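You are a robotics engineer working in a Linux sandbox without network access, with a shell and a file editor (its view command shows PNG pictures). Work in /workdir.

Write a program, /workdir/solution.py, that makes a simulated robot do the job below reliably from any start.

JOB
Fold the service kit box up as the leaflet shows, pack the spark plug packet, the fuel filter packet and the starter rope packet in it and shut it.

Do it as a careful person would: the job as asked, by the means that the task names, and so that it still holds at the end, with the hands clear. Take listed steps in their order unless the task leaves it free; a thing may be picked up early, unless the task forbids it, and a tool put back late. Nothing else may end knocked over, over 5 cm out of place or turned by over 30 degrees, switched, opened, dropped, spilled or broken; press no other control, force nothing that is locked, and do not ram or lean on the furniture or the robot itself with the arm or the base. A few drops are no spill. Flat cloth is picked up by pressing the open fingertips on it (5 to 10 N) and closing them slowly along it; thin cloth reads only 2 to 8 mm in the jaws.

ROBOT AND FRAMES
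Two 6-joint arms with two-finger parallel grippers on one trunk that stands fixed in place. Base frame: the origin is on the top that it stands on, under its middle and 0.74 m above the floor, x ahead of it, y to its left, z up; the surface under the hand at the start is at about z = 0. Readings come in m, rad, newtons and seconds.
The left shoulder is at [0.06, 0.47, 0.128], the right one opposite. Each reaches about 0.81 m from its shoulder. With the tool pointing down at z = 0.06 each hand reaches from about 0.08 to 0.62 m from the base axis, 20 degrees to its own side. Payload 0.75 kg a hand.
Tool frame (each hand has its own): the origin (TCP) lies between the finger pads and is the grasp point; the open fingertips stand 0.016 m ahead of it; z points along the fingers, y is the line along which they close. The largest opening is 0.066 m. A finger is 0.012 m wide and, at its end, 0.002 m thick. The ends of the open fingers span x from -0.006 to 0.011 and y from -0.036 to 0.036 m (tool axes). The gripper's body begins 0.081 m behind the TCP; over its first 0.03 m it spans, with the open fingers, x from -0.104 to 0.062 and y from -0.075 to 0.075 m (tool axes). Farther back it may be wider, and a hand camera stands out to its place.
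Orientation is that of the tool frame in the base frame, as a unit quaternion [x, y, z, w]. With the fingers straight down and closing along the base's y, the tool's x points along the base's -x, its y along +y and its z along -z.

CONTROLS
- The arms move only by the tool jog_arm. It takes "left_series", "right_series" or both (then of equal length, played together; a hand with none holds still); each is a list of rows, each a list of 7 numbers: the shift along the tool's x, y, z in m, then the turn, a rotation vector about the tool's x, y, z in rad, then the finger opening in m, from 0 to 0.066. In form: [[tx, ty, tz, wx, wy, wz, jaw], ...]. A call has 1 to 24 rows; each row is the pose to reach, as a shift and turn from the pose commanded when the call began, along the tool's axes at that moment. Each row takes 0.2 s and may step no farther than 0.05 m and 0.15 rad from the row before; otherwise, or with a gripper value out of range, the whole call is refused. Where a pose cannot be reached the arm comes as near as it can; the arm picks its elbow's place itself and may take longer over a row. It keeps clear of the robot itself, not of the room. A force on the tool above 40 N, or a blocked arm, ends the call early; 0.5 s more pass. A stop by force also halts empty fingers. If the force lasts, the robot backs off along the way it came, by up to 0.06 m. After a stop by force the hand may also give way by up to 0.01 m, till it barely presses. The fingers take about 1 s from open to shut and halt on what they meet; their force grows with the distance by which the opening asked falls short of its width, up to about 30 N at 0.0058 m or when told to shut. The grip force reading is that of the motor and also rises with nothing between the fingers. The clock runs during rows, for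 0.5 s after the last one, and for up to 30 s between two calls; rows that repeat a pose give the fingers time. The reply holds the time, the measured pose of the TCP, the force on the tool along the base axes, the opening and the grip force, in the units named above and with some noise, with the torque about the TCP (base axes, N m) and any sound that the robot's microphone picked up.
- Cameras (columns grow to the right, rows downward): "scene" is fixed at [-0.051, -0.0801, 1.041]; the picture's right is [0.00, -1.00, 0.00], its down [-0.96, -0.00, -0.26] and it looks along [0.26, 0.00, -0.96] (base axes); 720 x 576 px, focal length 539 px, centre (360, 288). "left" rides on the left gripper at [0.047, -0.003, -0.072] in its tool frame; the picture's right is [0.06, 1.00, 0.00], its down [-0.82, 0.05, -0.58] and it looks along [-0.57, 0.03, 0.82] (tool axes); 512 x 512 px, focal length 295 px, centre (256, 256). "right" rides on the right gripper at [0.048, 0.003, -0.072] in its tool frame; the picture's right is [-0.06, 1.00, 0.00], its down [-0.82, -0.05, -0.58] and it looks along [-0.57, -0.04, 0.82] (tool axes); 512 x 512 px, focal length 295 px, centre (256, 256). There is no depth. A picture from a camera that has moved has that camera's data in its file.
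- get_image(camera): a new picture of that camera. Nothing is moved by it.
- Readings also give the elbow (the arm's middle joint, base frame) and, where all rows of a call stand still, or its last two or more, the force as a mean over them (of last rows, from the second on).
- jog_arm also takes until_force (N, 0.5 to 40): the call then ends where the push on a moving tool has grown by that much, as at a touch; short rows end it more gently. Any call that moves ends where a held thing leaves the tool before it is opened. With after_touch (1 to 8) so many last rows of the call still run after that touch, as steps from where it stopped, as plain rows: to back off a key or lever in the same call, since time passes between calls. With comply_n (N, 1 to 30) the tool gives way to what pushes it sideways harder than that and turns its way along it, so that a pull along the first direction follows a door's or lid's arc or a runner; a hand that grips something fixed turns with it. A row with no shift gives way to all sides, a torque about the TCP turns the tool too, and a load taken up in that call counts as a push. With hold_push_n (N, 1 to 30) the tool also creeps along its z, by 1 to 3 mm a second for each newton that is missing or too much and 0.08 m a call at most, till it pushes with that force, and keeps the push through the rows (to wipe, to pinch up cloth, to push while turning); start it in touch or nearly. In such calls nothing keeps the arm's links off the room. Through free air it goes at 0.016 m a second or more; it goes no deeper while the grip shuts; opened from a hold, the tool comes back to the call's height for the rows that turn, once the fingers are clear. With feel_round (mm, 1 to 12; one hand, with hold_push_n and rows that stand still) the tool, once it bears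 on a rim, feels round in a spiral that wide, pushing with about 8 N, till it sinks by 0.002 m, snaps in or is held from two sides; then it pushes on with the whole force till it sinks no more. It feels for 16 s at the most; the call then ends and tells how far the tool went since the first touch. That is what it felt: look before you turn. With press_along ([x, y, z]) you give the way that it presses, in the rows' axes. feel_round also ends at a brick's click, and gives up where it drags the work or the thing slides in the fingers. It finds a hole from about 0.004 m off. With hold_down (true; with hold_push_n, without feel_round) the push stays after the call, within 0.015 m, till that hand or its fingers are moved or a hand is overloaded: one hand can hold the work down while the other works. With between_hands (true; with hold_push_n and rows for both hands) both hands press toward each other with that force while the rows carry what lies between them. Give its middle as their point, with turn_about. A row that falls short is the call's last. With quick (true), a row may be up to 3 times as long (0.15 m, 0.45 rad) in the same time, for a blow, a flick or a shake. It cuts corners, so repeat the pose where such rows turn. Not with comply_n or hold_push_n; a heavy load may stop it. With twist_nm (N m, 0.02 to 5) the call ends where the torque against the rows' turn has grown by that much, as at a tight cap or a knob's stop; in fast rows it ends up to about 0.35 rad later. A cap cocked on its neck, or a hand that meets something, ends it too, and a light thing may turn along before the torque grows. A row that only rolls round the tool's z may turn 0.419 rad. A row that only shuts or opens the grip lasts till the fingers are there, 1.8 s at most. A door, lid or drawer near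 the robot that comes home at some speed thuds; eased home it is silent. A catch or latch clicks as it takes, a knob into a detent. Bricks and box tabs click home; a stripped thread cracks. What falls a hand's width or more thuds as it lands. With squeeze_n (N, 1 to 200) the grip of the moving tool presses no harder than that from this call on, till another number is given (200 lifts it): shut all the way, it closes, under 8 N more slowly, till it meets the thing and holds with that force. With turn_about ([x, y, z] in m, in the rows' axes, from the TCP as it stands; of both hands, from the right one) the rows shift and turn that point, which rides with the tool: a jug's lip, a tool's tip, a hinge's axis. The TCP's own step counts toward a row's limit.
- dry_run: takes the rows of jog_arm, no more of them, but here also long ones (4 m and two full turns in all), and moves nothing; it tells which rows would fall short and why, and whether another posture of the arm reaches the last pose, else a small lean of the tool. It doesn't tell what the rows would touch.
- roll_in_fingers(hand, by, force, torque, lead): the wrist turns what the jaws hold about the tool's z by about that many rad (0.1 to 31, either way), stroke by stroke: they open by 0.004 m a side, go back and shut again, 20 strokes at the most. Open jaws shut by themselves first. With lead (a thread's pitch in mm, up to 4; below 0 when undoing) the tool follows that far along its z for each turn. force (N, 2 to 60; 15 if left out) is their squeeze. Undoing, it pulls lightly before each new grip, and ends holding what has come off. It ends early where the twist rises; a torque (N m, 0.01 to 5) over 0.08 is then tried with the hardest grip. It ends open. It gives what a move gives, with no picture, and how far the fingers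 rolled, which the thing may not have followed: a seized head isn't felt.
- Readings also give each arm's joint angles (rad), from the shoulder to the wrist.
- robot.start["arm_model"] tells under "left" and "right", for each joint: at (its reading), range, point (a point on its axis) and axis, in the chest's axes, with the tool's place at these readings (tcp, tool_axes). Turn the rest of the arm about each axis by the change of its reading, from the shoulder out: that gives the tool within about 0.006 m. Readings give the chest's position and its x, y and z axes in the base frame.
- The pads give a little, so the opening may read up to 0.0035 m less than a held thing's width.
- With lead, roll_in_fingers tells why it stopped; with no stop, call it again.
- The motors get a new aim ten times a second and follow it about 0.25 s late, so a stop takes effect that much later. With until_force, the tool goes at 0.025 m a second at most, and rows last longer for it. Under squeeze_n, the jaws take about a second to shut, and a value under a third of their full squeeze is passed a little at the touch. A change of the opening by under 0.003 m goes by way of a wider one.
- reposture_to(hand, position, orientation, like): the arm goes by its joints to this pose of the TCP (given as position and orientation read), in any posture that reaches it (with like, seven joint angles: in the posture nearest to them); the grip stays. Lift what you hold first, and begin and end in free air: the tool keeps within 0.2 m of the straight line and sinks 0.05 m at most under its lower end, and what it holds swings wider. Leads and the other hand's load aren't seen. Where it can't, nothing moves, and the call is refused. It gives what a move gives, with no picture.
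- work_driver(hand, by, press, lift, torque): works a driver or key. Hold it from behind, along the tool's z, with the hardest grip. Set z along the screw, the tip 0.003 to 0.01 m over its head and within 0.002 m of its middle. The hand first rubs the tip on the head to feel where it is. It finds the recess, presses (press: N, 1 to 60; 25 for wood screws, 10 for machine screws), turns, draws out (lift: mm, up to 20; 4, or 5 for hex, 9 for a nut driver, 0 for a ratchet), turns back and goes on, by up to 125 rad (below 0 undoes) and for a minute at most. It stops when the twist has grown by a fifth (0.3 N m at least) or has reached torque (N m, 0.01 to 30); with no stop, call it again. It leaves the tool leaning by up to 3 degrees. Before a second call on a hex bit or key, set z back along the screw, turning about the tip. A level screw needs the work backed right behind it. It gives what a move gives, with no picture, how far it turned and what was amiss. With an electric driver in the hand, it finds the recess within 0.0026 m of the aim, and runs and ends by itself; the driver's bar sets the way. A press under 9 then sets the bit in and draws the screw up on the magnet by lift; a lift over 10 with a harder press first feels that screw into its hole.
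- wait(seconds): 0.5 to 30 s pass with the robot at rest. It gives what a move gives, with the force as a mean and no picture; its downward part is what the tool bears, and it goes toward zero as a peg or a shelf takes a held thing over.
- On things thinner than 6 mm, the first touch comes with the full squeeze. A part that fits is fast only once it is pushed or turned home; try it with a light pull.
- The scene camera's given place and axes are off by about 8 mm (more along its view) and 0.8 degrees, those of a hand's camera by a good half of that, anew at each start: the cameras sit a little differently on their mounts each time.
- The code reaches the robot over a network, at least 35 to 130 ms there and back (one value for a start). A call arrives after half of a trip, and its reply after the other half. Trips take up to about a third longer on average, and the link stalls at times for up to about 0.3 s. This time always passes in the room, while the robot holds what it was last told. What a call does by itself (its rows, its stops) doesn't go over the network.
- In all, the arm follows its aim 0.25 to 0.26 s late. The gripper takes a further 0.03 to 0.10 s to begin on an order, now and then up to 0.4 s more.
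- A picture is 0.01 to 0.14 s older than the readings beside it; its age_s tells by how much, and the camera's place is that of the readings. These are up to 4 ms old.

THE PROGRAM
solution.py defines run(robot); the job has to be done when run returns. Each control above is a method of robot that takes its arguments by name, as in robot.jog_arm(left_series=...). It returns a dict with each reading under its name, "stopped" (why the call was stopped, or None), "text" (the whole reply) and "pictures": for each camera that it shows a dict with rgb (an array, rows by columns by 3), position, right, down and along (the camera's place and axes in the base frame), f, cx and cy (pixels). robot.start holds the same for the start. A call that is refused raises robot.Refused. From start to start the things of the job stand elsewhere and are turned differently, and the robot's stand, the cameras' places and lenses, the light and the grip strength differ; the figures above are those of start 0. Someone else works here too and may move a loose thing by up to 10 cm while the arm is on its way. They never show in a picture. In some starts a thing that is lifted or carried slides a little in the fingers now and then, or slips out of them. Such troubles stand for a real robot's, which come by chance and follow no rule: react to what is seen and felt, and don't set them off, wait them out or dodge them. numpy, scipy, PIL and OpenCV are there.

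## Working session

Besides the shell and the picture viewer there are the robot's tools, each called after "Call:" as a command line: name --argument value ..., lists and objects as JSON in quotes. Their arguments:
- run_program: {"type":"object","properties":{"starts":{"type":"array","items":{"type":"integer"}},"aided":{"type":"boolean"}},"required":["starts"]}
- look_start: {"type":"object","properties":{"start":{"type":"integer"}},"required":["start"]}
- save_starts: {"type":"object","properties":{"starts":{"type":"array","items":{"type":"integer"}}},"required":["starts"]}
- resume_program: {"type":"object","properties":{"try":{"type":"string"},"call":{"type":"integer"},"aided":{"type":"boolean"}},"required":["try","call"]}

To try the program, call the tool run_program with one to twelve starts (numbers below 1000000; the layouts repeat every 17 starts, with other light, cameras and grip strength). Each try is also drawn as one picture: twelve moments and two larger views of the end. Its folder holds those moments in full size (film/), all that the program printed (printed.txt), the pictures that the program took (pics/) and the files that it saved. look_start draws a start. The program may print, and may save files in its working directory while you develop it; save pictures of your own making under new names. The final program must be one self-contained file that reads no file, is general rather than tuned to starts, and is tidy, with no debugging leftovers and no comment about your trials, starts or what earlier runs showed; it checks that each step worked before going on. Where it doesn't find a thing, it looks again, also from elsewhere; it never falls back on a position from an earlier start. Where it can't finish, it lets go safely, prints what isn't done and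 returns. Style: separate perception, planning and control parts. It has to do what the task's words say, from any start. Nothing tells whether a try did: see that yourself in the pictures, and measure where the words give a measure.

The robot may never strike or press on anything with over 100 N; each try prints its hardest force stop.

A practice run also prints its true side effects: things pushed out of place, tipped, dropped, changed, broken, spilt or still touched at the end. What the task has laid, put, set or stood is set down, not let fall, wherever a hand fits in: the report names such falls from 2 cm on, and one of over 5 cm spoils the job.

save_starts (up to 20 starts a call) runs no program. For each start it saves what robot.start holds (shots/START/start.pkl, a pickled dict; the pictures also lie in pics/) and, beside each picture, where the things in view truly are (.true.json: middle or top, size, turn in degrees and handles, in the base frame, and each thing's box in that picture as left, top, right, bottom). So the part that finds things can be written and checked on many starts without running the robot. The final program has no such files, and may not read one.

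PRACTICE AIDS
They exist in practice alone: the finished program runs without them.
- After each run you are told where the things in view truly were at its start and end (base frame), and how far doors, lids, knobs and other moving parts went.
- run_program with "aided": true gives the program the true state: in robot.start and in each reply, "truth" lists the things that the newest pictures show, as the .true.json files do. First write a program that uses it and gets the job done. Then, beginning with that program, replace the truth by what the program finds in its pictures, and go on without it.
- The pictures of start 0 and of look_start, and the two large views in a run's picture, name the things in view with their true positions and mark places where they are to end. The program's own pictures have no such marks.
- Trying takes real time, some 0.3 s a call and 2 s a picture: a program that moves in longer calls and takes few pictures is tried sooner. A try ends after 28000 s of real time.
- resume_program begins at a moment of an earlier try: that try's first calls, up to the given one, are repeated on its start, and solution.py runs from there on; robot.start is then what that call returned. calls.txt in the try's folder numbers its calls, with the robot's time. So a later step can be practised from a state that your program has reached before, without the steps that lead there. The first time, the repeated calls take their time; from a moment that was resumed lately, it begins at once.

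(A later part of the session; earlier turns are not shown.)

View /workdir/runs/099_start302/film.png

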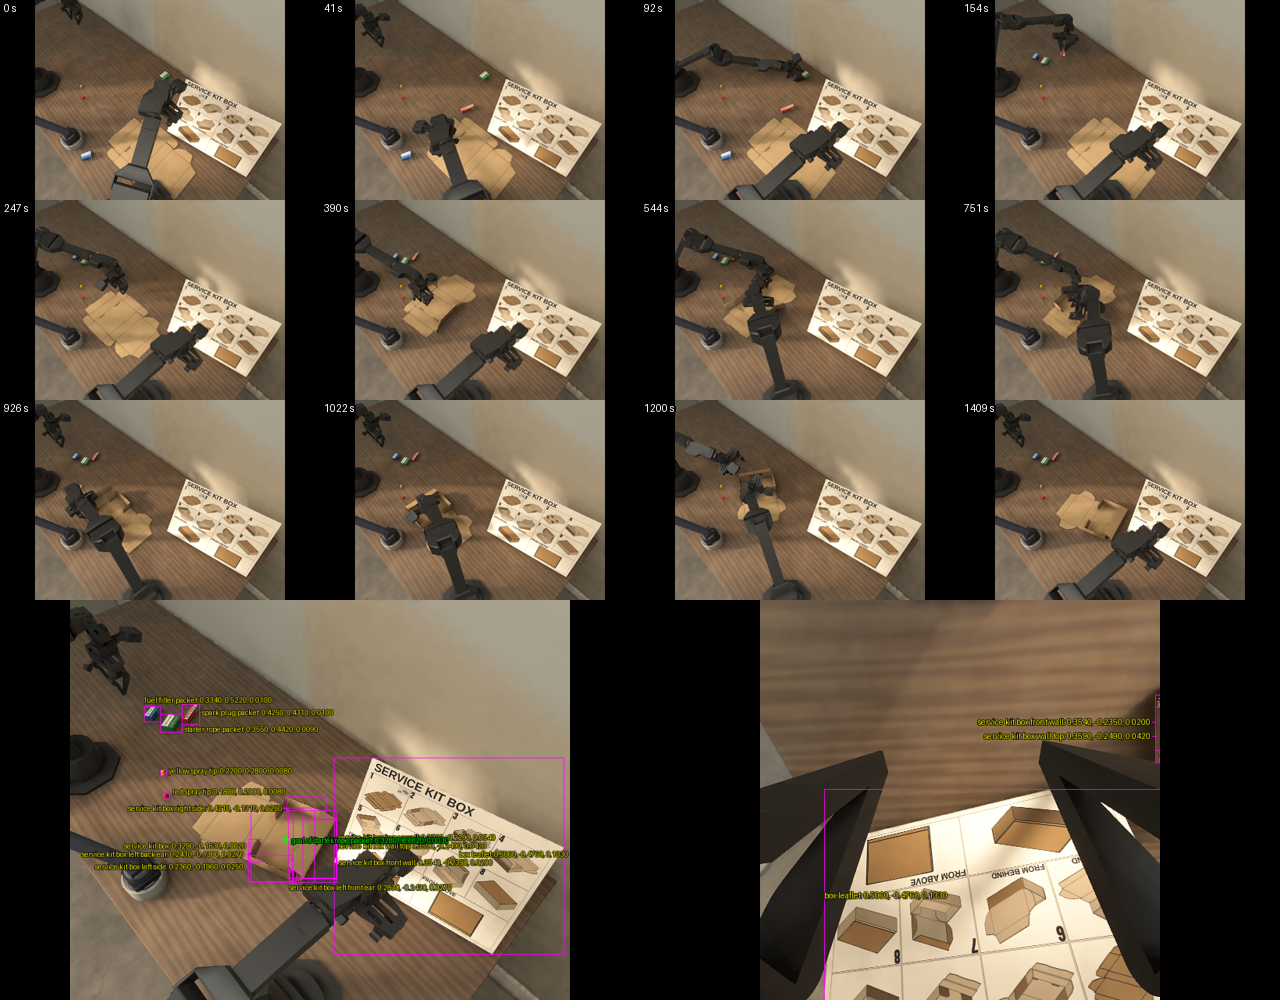

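View /workdir/runs/099_start308/film.png

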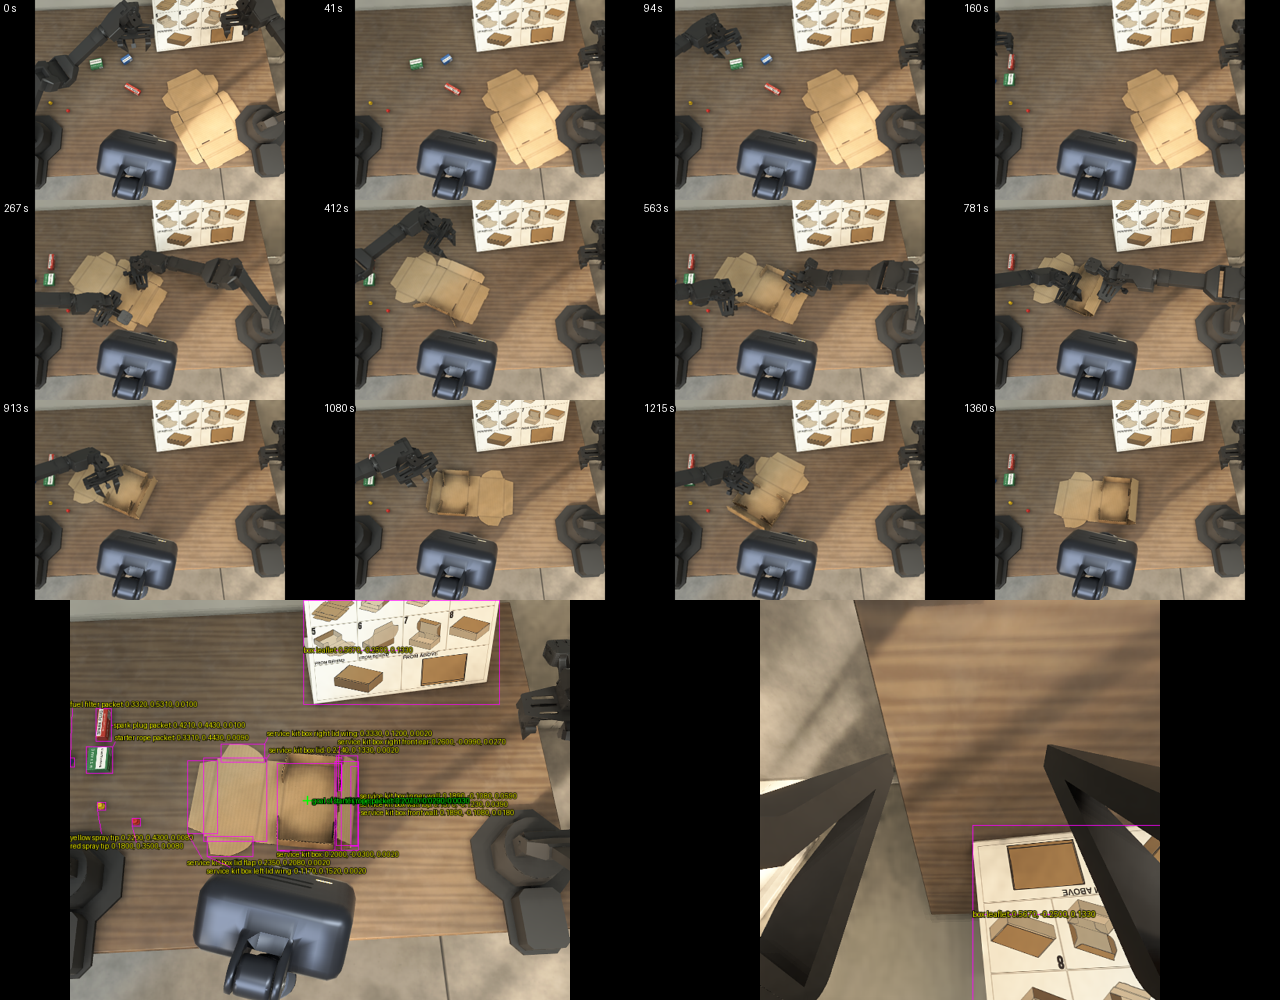

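```bash
cd /workdir; ls; wc -l src/*.py; cat src/60_job.py
```

```text
build.sh
dev
geo.py
pics
runs
shots
solution.py
src
src_077
src_094
src_095
src_097
src_098
src_099
start0
v
   461 src/10_geometry.py
   454 src/20_perception.py
   144 src/25_things.py
   469 src/30_strokes.py
   387 src/40_planner.py
   223 src/50_servo.py
   688 src/60_job.py
  2826 total
# ======================================================================================
# Control: moving about and looking
# ======================================================================================


class Mover:
    """Moves the hands about the room."""

    def __init__(self, robot):
        self.estimator, self.room = Estimator(), Room()
        self.servo, self.planner = Servo(robot, self.estimator), Planner(self.room, self.estimator)
        self.held = None            # the hand that presses the carton down, and its pose on the carton
        self.packed = {}            # the packets in the carton, placed in its frame

    @property
    def carton(self):
        return self.estimator.carton

    @property
    def place(self):
        return table_place(self.carton)

    @property
    def angles(self):
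        return self.estimator.angles

    def holding(self, hand):
        return bool(self.held) and self.held[0] == hand

    def obstacles(self, arms=()):
        """Balls for the carton, what is in it, and these arms."""
        return np.vstack([carton_balls(self.angles, table=self.carton)] + [packet_balls(packet, self.carton) for packet in self.packed.values()]
                         + [arm_balls(hand, self.servo.joints(hand), self.servo.arms[hand].jaw) for hand in arms])

    def go(self, hand, point, load=0.0, may_park=True):
        """Take a hand through free air to a waypoint; the other hand makes room if it has to."""
        def way():
            return self.planner.transit(hand, self.servo.joints(hand), goal, (self.servo.arms[hand].jaw, point.jaw), self.obstacles([other]), load)

        goal, other = solve_joints(hand, point.pose), OTHER[hand]
        self.servo.synchronise(hand)
        may_park = may_park and not self.holding(other)
        if may_park and gap_between(arm_balls(hand, goal, JAW_OPEN), arm_balls(other, self.servo.joints(other), JAW_OPEN)) < 0.04:
            self.park(other, False)
        rows = way()
        if rows is None and may_park:
            self.park(other, False)
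            rows = way()
        if rows is None:
            raise NoWay("the %s hand has no free way" % hand)
        self.servo.follow({hand: [(q, point.jaw, NO_FORCE) for q in rows]}, free=not load)
        if np.linalg.norm((self.servo.tool(hand) - point.pose)[:3, 3]) > 0.012:
            self.servo.guess_command(hand)
            self.servo.synchronise(hand)
            self.servo.move(hand, [point])

    def park(self, hand, other_too=True):
        if self.holding(hand):
            self.let_go()
        if np.abs(self.servo.tool(hand) - Planner.PARKED[hand]).max() > 0.08:
            self.go(hand, Waypoint(Planner.PARKED[hand], JAW_OPEN), may_park=other_too)

    def play(self, hand, waypoints, step=0.01, **options):
        """Follow waypoints given in the carton's frame."""
        braced = self.holding(OTHER[hand]) and options.get("onward", False)
        self.servo.move(hand, placed(self.carton, waypoints), step, 0.14, braced=braced, **options)

    def let_go(self):
        if self.held:
            hand, self.held = self.held[0], None
            here = self.servo.tool(hand)
            try:
                self.servo.move(hand, [(here, None), (raised(here, 0.004), None), (withdrawn(raised(here, 0.004), HOVER), None)], 0.012)
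            except Trouble:
                self.back_off(hand)

    def back_off(self, hand):
        """Ease the fingers open and draw them out of whatever they are at."""
        self.servo.carrying, jaw = False, min(self.servo.arms[hand].jaw + 0.014, JAW_OPEN)
        for distance, height in ((0.0, 0.0), (0.03, 0.005), (0.0, 0.045)):
            with contextlib.suppress(Trouble):
                self.servo.move(hand, [(withdrawn(raised(self.servo.tool(hand), height), distance), jaw)], 0.01, squeeze_n=200)


class Observer(Mover):
    """Keeps the estimates of the carton and the other things true to the pictures."""

    SURVEY = [(0.16, 0.34), (0.16, 0.08), (0.42, 0.46), (0.42, 0.16), (0.62, 0.2), (0.32, -0.1), (0.62, 0.45), (0.2, -0.3), (0.1, 0.12)]

    def __init__(self, robot):
        super().__init__(robot)
        self.views = {camera: self.servo.view(camera, picture) for camera, picture in robot.start["pictures"].items()}
        self.calibrated = self.oriented = False
        self.unknown = {}           # the panels whose folds are yet to be measured, and their ranges

    def see(self, camera):
        self.views[camera] = self.servo.view(camera)
        return self.views[camera]

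    def look(self, camera):
        """Refine the carton's estimate by a new picture; tells whether the picture bears it out."""
        fit = self.estimator.fit_carton(self.see(camera), self.unknown)
        if fit.good:
            self.estimator.accept(fit)
        self.note_packets(self.views[camera])
        return fit.good

    def look_at(self, point, distance, tried, hands=HANDS, panels=()):
        """Point a free hand's camera at point, otherwise than from the poses tried, and so that the folds of these panels
        show well; gives that hand."""
        options = []
        for hand, stretch in itertools.product(hands, (1, 1.5)):
            if self.holding(hand):
                continue
            poses, costs = self.planner.viewpoints(hand, point, distance * stretch, self.obstacles(self.held[:1] if self.held else ()))
            costs = costs + stretch + 0.25 * np.abs(solve_joints(hand, poses) - self.servo.joints(hand)).max(-1)
            for before in tried:
                costs += 2.5 * np.exp(-((poses - before) ** 2).sum((1, 2)) / 1.5)
            options += [(costs[k] - sum(np.log(self.estimator.sensitivity(self.views[hand], poses[k], name) + 100) for name in panels)
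                         / max(len(panels), 1), hand, poses[k]) for k in np.argsort(costs)[:30]]
        for _, hand, T in sorted(options, key=lambda option: option[0])[:4]:
            with contextlib.suppress(NoWay):
                self.go(hand, Waypoint(T, JAW_OPEN))
                tried.append(T)
                return hand
        if not self.held:
            raise Trouble("no hand can look there")
        self.let_go()
        return self.look_at(point, distance, tried, hands, panels)

    # ---- the carton ----

    def find_carton(self, spread=(0.13, 0.13, 50 * DEG)):
        """Seek the carton round about its last place, first from afar."""
        place, tried = self.place, []
        for attempt in range(6):
            view = self.see(self.look_at(np.r_[place[:2], 0], 0.2, tried) if attempt else "scene")
            fit = self.estimator.fit_carton(view, self.unknown)
            if fit.share < 0.85 or not fit.good:
                other = seek_carton(self.estimator, view, place - spread, place + spread)
                fit = other if other.matched > 80 and other.matched * other.share > 1.1 * fit.matched * fit.share else fit
            if fit.good:
                self.estimator.accept(fit)
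                self.note_packets(view)
                return
        raise Trouble("the carton is nowhere to be seen")

    def measure(self):
        """Find the unknown folds, which may lie anywhere in their ranges, by looking at them from several sides."""
        tried, sightings = [], []
        if self.may_be_shut:
            self.estimator.expect_folds(tucked(88 * DEG, 0), 0.06)
            for camera in ("scene",) + HANDS:
                self.note_contents(self.see(camera))
        for attempt in range(7):
            middles = [transform(panel_pose(self.angles, name), lifted(PANELS[name].outline.mean(0), 0.0)) for name in self.unknown]
            view = self.see(self.look_at(transform(self.carton, np.mean(middles, 0)), 0.14, tried, panels=self.unknown))
            self.note_contents(view)
            rough = self.estimator.fit_carton(view, self.unknown)
            if rough.matched < 35 or rough.share < 0.35:
                self.estimator.loosen(0.008, 0.06)
                if attempt % 2:
                    with contextlib.suppress(Trouble):
                        self.find_carton()
                continue
            sightings.append((view, self.estimator.carton_eye(view, rough.state)))
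            folds, clear = scan_folds(sightings, self.angles, self.unknown)
            self.estimator.expect_folds(folds, 0.06)
            if "inner wall" in folds and is_rolled(folds):
                self.estimator.expect_folds(ROLLED, 0.015)
            elif "inner wall" in folds and fold_of(folds, "inner wall") > 20 * DEG:
                self.estimator.blur_front()
            if len(sightings) >= (2 if clear else 4) and self.estimator.confirm([view for view, _ in sightings], self.unknown):
                self.unknown = {}
                return
        raise Trouble("the pictures do not show how the %s stands" % list(self.unknown)[0])

    @property
    def may_be_shut(self):
        return "lid" in self.unknown and self.unknown["lid"][1] > 90 * DEG

    def note_contents(self, view):
        """If the packets show, the lid has sprung open."""
        if self.may_be_shut and shows_contents(view, self.estimator.carton_eye(view, self.estimator.state)):
            self.unknown["lid"] = np.array([-3, 68]) * DEG
            self.estimator.expect_folds(SPRUNG, 0.06)

    # ---- the other things ----

    def note_leaflet(self, views):
        place = find_leaflet(self.estimator, views, 0.3 if self.calibrated else 1.0)
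        self.room.leaflet = self.room.leaflet if place is None else place

    def note_packets(self, view):
        """Take over from a picture the packets that it shows better than before, or elsewhere; gives what it shows."""
        found = find_packets(view, self.estimator.eye(view)) if self.calibrated and not self.servo.carrying else {}
        for name, packet in found.items():
            known = self.packet(name)
            if known is None or packet.doubt < ROUGH and (packet.doubt < known.doubt + 0.001
                                                          or np.linalg.norm((packet.place - known.place)[:2]) > 0.02 + 3 * packet.doubt):
                self.put_on_record(name, packet)
        return found

    def packet(self, name):
        """A packet as placed in the base frame, or None."""
        if name in self.packed:
            return self.packed[name]._replace(place=table_place(self.carton @ table_pose(*self.packed[name].place)))
        return self.room.packets.get(name)

    def put_on_record(self, name, packet):
        self.forget(name)
        local = table_place(inverse(self.carton) @ table_pose(*packet.place))
        if abs(local[0]) < HALF_WIDTH and abs(local[1]) < HALF_DEPTH and self.angles["inner wall"] > 60 * DEG:
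            self.packed[name] = packet._replace(place=local)
        else:
            self.room.packets[name] = packet

    def forget(self, name):
        self.packed.pop(name, None)
        self.room.packets.pop(name, None)

    def sight_packet(self, name):
        """Look at a packet from nearby, seeking it all over the table if need be."""
        spots, tried = [np.array(spot) for spot in self.SURVEY], []
        self.note_packets(self.see("scene"))
        for _ in range(len(spots) + 8):
            known = self.packet(name)
            if known is None and not spots:
                break
            with contextlib.suppress(Trouble):
                hand = self.look_at(np.r_[known.place[:2] if known else spots.pop(0), 0.01], 0.12 if known else 0.2, tried if known else [])
                seen = self.note_packets(self.see(hand)).get(name)
                if seen and seen.doubt < 0.008:
                    self.put_on_record(name, seen)
                    return
                if seen:
                    self.put_on_record(name, seen)
                elif known and len(tried) % 2 == 0:
                    self.forget(name)
                    spots.insert(0, known.place[:2])
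        raise Trouble("the %s packet is nowhere to be seen" % name)

    # ---- at the start ----

    def get_bearings(self):
        """Find everything, and learn from the flat blank how the arms and cameras are out of true."""
        views = list(self.views.values())
        for hand in HANDS:
            self.servo.synchronise(hand)
            self.servo.move(hand, [(Planner.PARKED[hand], JAW_OPEN)], 0.035, free=True)
        views.append(self.see("scene"))
        self.note_leaflet(views)
        self.estimator.place_carton((0.22, -0.08, 0), 0.02, 0.1)
        self.find_carton((0.24, 0.34, np.pi))
        for hand in HANDS:
            views += self._calibrate(hand)
        self.calibrated = True
        self.note_leaflet(views)
        for spot in self.SURVEY[:4]:
            with contextlib.suppress(Trouble):
                views.append(self.see(self.look_at(np.r_[spot, 0], 0.2, [])))
        self.note_leaflet(views)
        trinkets = []
        for view in views[3:]:
            self.note_packets(view)
            trinkets += find_trinkets(view, self.estimator.eye(view))
        for name in PACKETS:
            if self.packet(name) is None:
                self.sight_packet(name)
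        for place in trinkets[::-1]:
            if all(np.linalg.norm(place - other) > gap for other, gap in
                   [(self.packet("spark plug").place[:2], 0.06)] + [(other, 0.025) for other in self.room.trinkets]):
                self.room.trinkets.append(place)
        self.oriented = True

    def _calibrate(self, hand):
        views, tried, mounted = [], [], False
        spots = [transform(self.carton, [x, y, 0]) for x, y in ((-0.07, 0), (0.07, 0), (0, -0.08), (0, 0.13))]
        spots = sorted(spots, key=lambda spot: np.linalg.norm(spot - SHOULDER[hand]))
        for attempt in range(8):
            with contextlib.suppress(Trouble):
                view = self.see(self.look_at(spots[attempt % 2], (0.17, 0.12)[len(views) > 1], tried, [hand]))
                fingers = self.estimator.fit_fingers(view)
                if not mounted and fingers.share > 0.8:
                    self.estimator.accept(fingers)
                    mounted = True
                fit = self.estimator.fit_carton(view)
                if fit.good and fit.share > 0.7:
                    self.estimator.accept(fit)
                    views.append(view)
                else:
                    self.find_carton()
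            if mounted and len(views) >= 4:
                break
        self.park(hand)
        if len(views) < 2:
            raise Trouble("the %s camera does not show the carton" % hand)
        return views


# ======================================================================================
# Control: the job
< truncated lines 329-408 >
...       felt = way * np.clip(way @ self.miss(hand, legs["reach"][-1]), -0.005, 0.005)
        self.servo.shift_aim(hand, self.carton[:3, :3] @ felt)
        self.play(hand, placed(pose(felt), legs["work"]), onward=True)
        self.play(hand, legs["leave"], onward=True)

    def _fold(self, hand, legs):
        self.play(hand, legs["reach"])
        self.play(hand, legs["work"], 0.006, onward=True)
        self.play(hand, legs["back"] + legs["leave"], onward=True)

    def _bend(self, hand, legs):
        self._pinch(hand, legs, 200)

    def _pinch(self, hand, legs, squeeze=12):
        self.play(hand, legs["reach"])
        if np.linalg.norm(self.miss(hand, legs["reach"][-1])) > 0.009:
            raise Trouble("the fingers did not get round the card")
        self.servo.grip(hand, 0.0, squeeze_n=squeeze)
        self.play(hand, legs["work"])
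        self.play(hand, legs["back"], onward=True)
        self.play(hand, legs["leave"], squeeze_n=200)

    def _roll(self, hand, legs):
        self.play(hand, legs["reach"])
        self.play(hand, legs["work"], 0.004, onward=True)
        self.servo.grip(hand, 0.0)
        here = inverse(self.carton) @ self.servo.tool(hand)
        for _ in range(3):
            with contextlib.suppress(Overload):
                self.play(hand, [point._replace(pose=here) for point in legs["tuck"]], onward=True)
            if self.servo.arms[hand].jaw < 0.0105:
                break
            self.play(hand, [Waypoint(here, self.servo.arms[hand].jaw + 0.003)] * 3, onward=True)
            self.servo.grip(hand, 0.0)
        self.play(hand, [point._replace(pose=here) for point in legs["seat"]], onward=True)
        self.play(hand, legs["leave"], onward=True)

    def _latch(self, hand, legs):
        self.play(hand, legs["reach"], 0.008)
        self.play(hand, legs["work"], onward=True)
        self.play(hand, legs["leave"], onward=True)

    def _shut(self, hand, legs):
        self.play(hand, legs["reach"])
        self.play(hand, legs["work"], onward=True)
        self.play(hand, legs["tuck"], 0.005, onward=True)
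        if not self.sink(hand, legs["enter"], (5, 8, 11), 0.0015):
            raise Trouble("the flap has come down on the front wall")
        self.let_go()
        self._press_home(hand, legs)

    def _press_home(self, hand, legs):
        self.sink(hand, legs["home"], (7, 10, 13, 16, 19), 0.001)
        self.play(hand, legs["leave"], onward=True)

    def sink(self, hand, waypoints, pushes, tolerance):
        """Follow the waypoints, then push down harder and harder; tells whether the tool gets as low as the last of them."""
        last = waypoints[-1]
        self.play(hand, waypoints, 0.005, onward=True)
        for push in pushes:
            if self.miss(hand, last)[2] > tolerance:
                self.play(hand, [last._replace(force=-push * EZ)] * 2, onward=True)
        return self.miss(hand, last)[2] <= tolerance

    # ---- sliding the carton ----

    def slide(self, goal):
        """Slide the carton to the planner's place number goal, in legs with a look after each."""
        self.let_go()
        left = []
        while len(left) < 3 or left[-1] < left[-3] - 0.01:
            here = self.place
            route = self.planner.route(self.angles, here, goal)
            efforts = np.r_[0, np.cumsum(self.planner.effort(np.diff(route, axis=0)))]
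            left.append(efforts[-1])
            if efforts[-1] < 0.016:
                return
            room = self.planner.carton_clearance(self.angles, route[efforts < 0.2]).min()
            hand, handle, count = self.planner.slide_grip(self.angles, route[efforts < np.interp(room, [0.01, 0.05], [0.11, 0.22])])
            if hand is None:
                raise Trouble("no hand can slide the carton")
            self.park(OTHER[hand])
            with contextlib.suppress(Moved):
                self.hover(hand, handle.hover)
                try:
                    with self.touching(hand):
                        self._drag(hand, handle, route[:count] + np.outer(np.linspace(1, 0, count), Planner.moves(here, self.place)))
                finally:
                    if not self.look(hand):
                        self.find_carton()
        raise Trouble("the carton does not slide as it should")

    def _drag(self, hand, handle, route):
        grip = handle.grip
        if handle.pinch:
            self.play(hand, [grip])
            self.servo.grip(hand, 0.0)
            carried = Waypoint(raised(grip.pose, 0.002), 0.0)
        else:
            carried = self.press(hand, grip)
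        try:
            self.servo.move(hand, [placed(T, [carried])[0] for T in table_pose(*route.T)], 0.014, 0.1, onward=True)
        finally:
            self.estimator.place_carton(table_place(self.servo.tool(hand) @ inverse(grip.pose)), 0.008, 0.06)
        self.play(hand, [Waypoint(grip.pose, grip.jaw), handle.hover], 0.012)

    # ---- carrying packets ----

    def carry(self, name, goals, costs):
        """Take a packet to one of the goals (poses), or part of the way there."""
        self.let_go()
        if self.packet(name) is None or self.packet(name).doubt > 0.02:
            self.sight_packet(name)
        for _ in range(5):
            packet = self.packet(name)
            self.forget(name)
            plan = self.planner.carry(packet, goals, costs, self.obstacles())
            self.put_on_record(name, packet)
            if plan is None:
                self.put_on_record(name, packet._replace(doubt=ROUGH))
                raise Trouble("no hand can carry the %s packet" % name)
            hand, grasp, width, goal = plan
            self.park(OTHER[hand])
            self.go(hand, Waypoint(withdrawn(table_pose(*packet.place) @ grasp, 0.07), JAW_OPEN))
            seen = self.note_packets(self.see(hand)).get(name)
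            if not seen or seen.doubt > 0.008:
                self.sight_packet(name)
                if np.linalg.norm((self.packet(name).place - packet.place)[:2]) > 0.004:
                    continue
                seen = self.packet(name)
                self.go(hand, Waypoint(withdrawn(table_pose(*packet.place) @ grasp, 0.07), JAW_OPEN))
            turn = wrap(2 * (seen.place[2] - packet.place[2])) / 2
            self.put_on_record(name, seen)
            if np.linalg.norm((seen.place - packet.place)[:2]) < 0.015 and abs(turn) < 12 * DEG and seen.size == packet.size:
                start = raised(table_pose(*seen.place[:2], packet.place[2] + turn), CARD * (name in self.packed))
                return self._transfer(name, hand, start @ grasp, goal @ grasp, width, packet._replace(place=table_place(goal), doubt=0.01))
        raise Trouble("the %s packet does not lie still" % name)

    def _transfer(self, name, hand, start, goal, width, arrived):
        arm, (wide, narrow) = self.servo.arms[hand], (min(width + extra, JAW_OPEN) for extra in (0.02, 0.008))
        self.forget(name)
        with self.touching(hand):
            self.servo.move(hand, [(withdrawn(start, 0.035), wide), (withdrawn(start, 0.008), wide), (start, wide)], 0.009)
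            self.servo.grip(hand, 0.0, squeeze_n=18)
            if abs(arm.jaw - width - 0.001) > 0.007:
                raise Trouble("the fingers have missed the %s packet" % name)
            self.servo.carrying = True
            for target in (goal, goal, start, start):       # what cannot be taken there is put back
                down = self._set_down(hand, target, arrived.size[0] / 2 - 0.01)
                if arm.jaw < width - 0.008:
                    raise Trouble("the %s packet has slipped out" % name)
                if down:
                    break
            self.servo.carrying, here = False, self.servo.tool(hand)
            self.servo.move(hand, [(here, narrow)] * 3 + [(raised(here, 0.07), narrow), (raised(here, 0.08), JAW_OPEN)], 0.012, squeeze_n=200)
        self.put_on_record(name, arrived._replace(place=table_place(target @ inverse(goal) @ table_pose(*arrived.place))))
        seen = self.note_packets(self.see(hand)).get(name)
        if not seen or seen.doubt > 0.008:
            self.sight_packet(name)

    def _set_down(self, hand, target, load):
        """Take what the hand holds to the tool pose target, and feel it touch down; tells whether that worked."""
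        def over(T):
            near = gap_between(balls_of(T[None, :3, 3], 0.06), self.obstacles()) < 0
            return raised(T, max(target[2, 3] + (0.07 if near else 0.03) - T[2, 3], 0))

        try:
            self.servo.move(hand, [(over(self.servo.tool(hand)), 0.0)], 0.012)
            self.go(hand, Waypoint(over(target), 0.0), load)
            self.servo.move(hand, [(raised(target, 0.012), 0.0)], 0.01)
            self.servo.move(hand, [(target, 0.0), (target, 0.0, -4 * EZ), (target, 0.0, -4 * EZ)], 0.004, onward=True)
        except Trouble:
            return False
        return self.servo.tool(hand)[2, 3] - target[2, 3] < 0.012


class Job(Worker):
    """Decides from what is seen which step is due, till the box is shut."""

    ASIDE = 0.37        # beyond this y, a packet is out of the way of the folding
    PARKING = table_pose(*np.array(list(itertools.product((0.33, 0.42, 0.5), (0.44, 0.53), np.arange(12) * np.pi / 6))).T)

    def __init__(self, robot):
        super().__init__(robot)
        self.tries, self.shunned, self.done = Counter(), [], False
        self.postures = {}          # for each move, the hands and postures with which it has been tried

    @property
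    def latched(self):
        return self.servo.clicks >= 2

    def work(self):
        troubles = 0
        while not self.done:
            try:
                self.next_step()
            except MISHAPS as trouble:
                troubles += 1
                print("Trying again, as %s." % trouble)
                if troubles > 30:
                    raise
                self.let_go()

    def attempt(self, what, limit):
        self.tries[what] += 1
        if self.tries[what] > limit:
            raise Stuck("%s has been tried too often" % what[1])

    def next_step(self):
        if not self.oriented:
            self.attempt(("look", "finding the things"), 3)
            return self.get_bearings()
        if self.unknown:
            return self.measure()
        moves = [move for move in next_moves(self.angles, self.tries, self.latched) if not self.packed or move[1] == "flap"]
        astray = [name for name in PACKETS if name not in self.packed and (self.packet(name) is None or self.packet(name).place[1] < self.ASIDE)]
        unpacked = [name for name in PACKETS
                    if name not in self.packed or not (in_carton(self.packed[name]) or self.tries["pack", name] > 4 or is_ajar(self.angles))]
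        if lid_slope(self.angles) < 4 * DEG:
            self.done = True
        elif moves and astray:
            name = min(astray, key=lambda name: self.tries["aside", name])
            self.attempt(("aside", name), 8)
            self.carry(name, self.PARKING, 0.5 * np.linalg.norm(self.PARKING[:, :2, 3] - [0.33, 0.44], axis=1))
        elif moves:
            self.fold(moves)
        elif unpacked:
            self.pack(unpacked[0])
        else:
            self.fold([(shut_step, "lid")])

    def pack(self, name):
        self.attempt(("pack", name), 9)
        self.estimator.loosen(0.002, 0.015)
        self.find_carton()
        if self.tries["pack", name] % 3 == 0:
            self.relocate(self.options([(shut_step, "lid")]))
        goals, costs = slots(name)
        self.carry(name, self.carton @ goals, costs)

    def options(self, moves):
        return [(Choices(maker(self.angles, name), self.postures.get((maker, name), ())), (maker, name)) for maker, name in moves]

    def fold(self, moves):
        """Make the move that goes best from here, or slide the carton to where some do."""
        options = self.options(moves)
        arrived = self.shunned and Planner.effort(Planner.moves(self.shunned[-1], self.place)) < 0.03
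        stances = [self.planner.stance(choices, self.carton, self.held) for choices, _ in options]
        stance, (choices, move) = max(zip(stances, options), key=lambda pair: pair[0].score + 0.3 * (pair[1][1][0] is fold_step))
        if stance.score > (0.2 if arrived else 0.4):
            self.postures.setdefault(move, []).append((stance.hand, stance.posture))
            self.take_stance(stance)
            self.attempt(move, 14 if move[0] is lift_step else 7)
            self.shunned = self.shunned[-1:]
            self.perform(choices.step, stance)
        else:
            self.relocate(options)

    def relocate(self, options):
        """Slide the carton to another place, which suits these moves and those that follow."""
        self.attempt(("slide", "sliding the carton"), 24)
        self.let_go()
        for enough in (0.4, 0.2):
            goal = self.planner.best_place(self.angles, self.place, self.agenda(options), self.shunned + [self.place], enough)
            if goal is not None:
                self.shunned.append(self.planner.places[goal])
                return self.slide(goal)
        self.shunned.append(self.place)
        raise Trouble("no place suits the next step")

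    def agenda(self, options):
        """The groups of tasks that are due, as far ahead as is worth planning for."""
        angles, tries, latched = self.angles, Counter(self.tries), self.latched
        for _ in range(3):
            tasks = [[choices] + ([Choices(fold_step(choices.step.shapes[-1], name))] if maker is lift_step else [])
                     for choices, (maker, name) in options]
            yield tasks
            before, kind = angles, options[0][0].step.kind
            tries.update(move for _, move in options)
            for task in tasks:
                angles = {**angles, **{name: angle for name, angle in task[-1].step.shapes[-1].items() if angle != before[name]}}
            if options[0][0].step.panel == "lid":
                return
            latched = latched or kind == "latch"
            options = [(Choices(maker(angles, name)), (maker, name)) for maker, name in next_moves(angles, tries, latched) or [(shut_step, "lid")]]

    def clear_away(self):
        with contextlib.suppress(Trouble):
            self.let_go()
        for hand in HANDS + HANDS:
            with contextlib.suppress(Trouble):
                self.park(hand)

    def undone(self):
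        folding = not self.packed and next_moves(self.angles, self.tries, self.latched)
        return ", ".join(["folding the box up"] * bool(folding) + ["packing the %s packet" % name for name in PACKETS if name not in self.packed]
                         + ["shutting the box"] * (not self.done))


def run(robot):
    job = Job(robot)
    try:
        job.work()
    except (Stuck, *MISHAPS) as trouble:
        print("Giving up, as %s." % trouble)
    job.clear_away()
    print("Not done: %s." % job.undone() if job.undone() else "The box is folded, packed and shut.")
```

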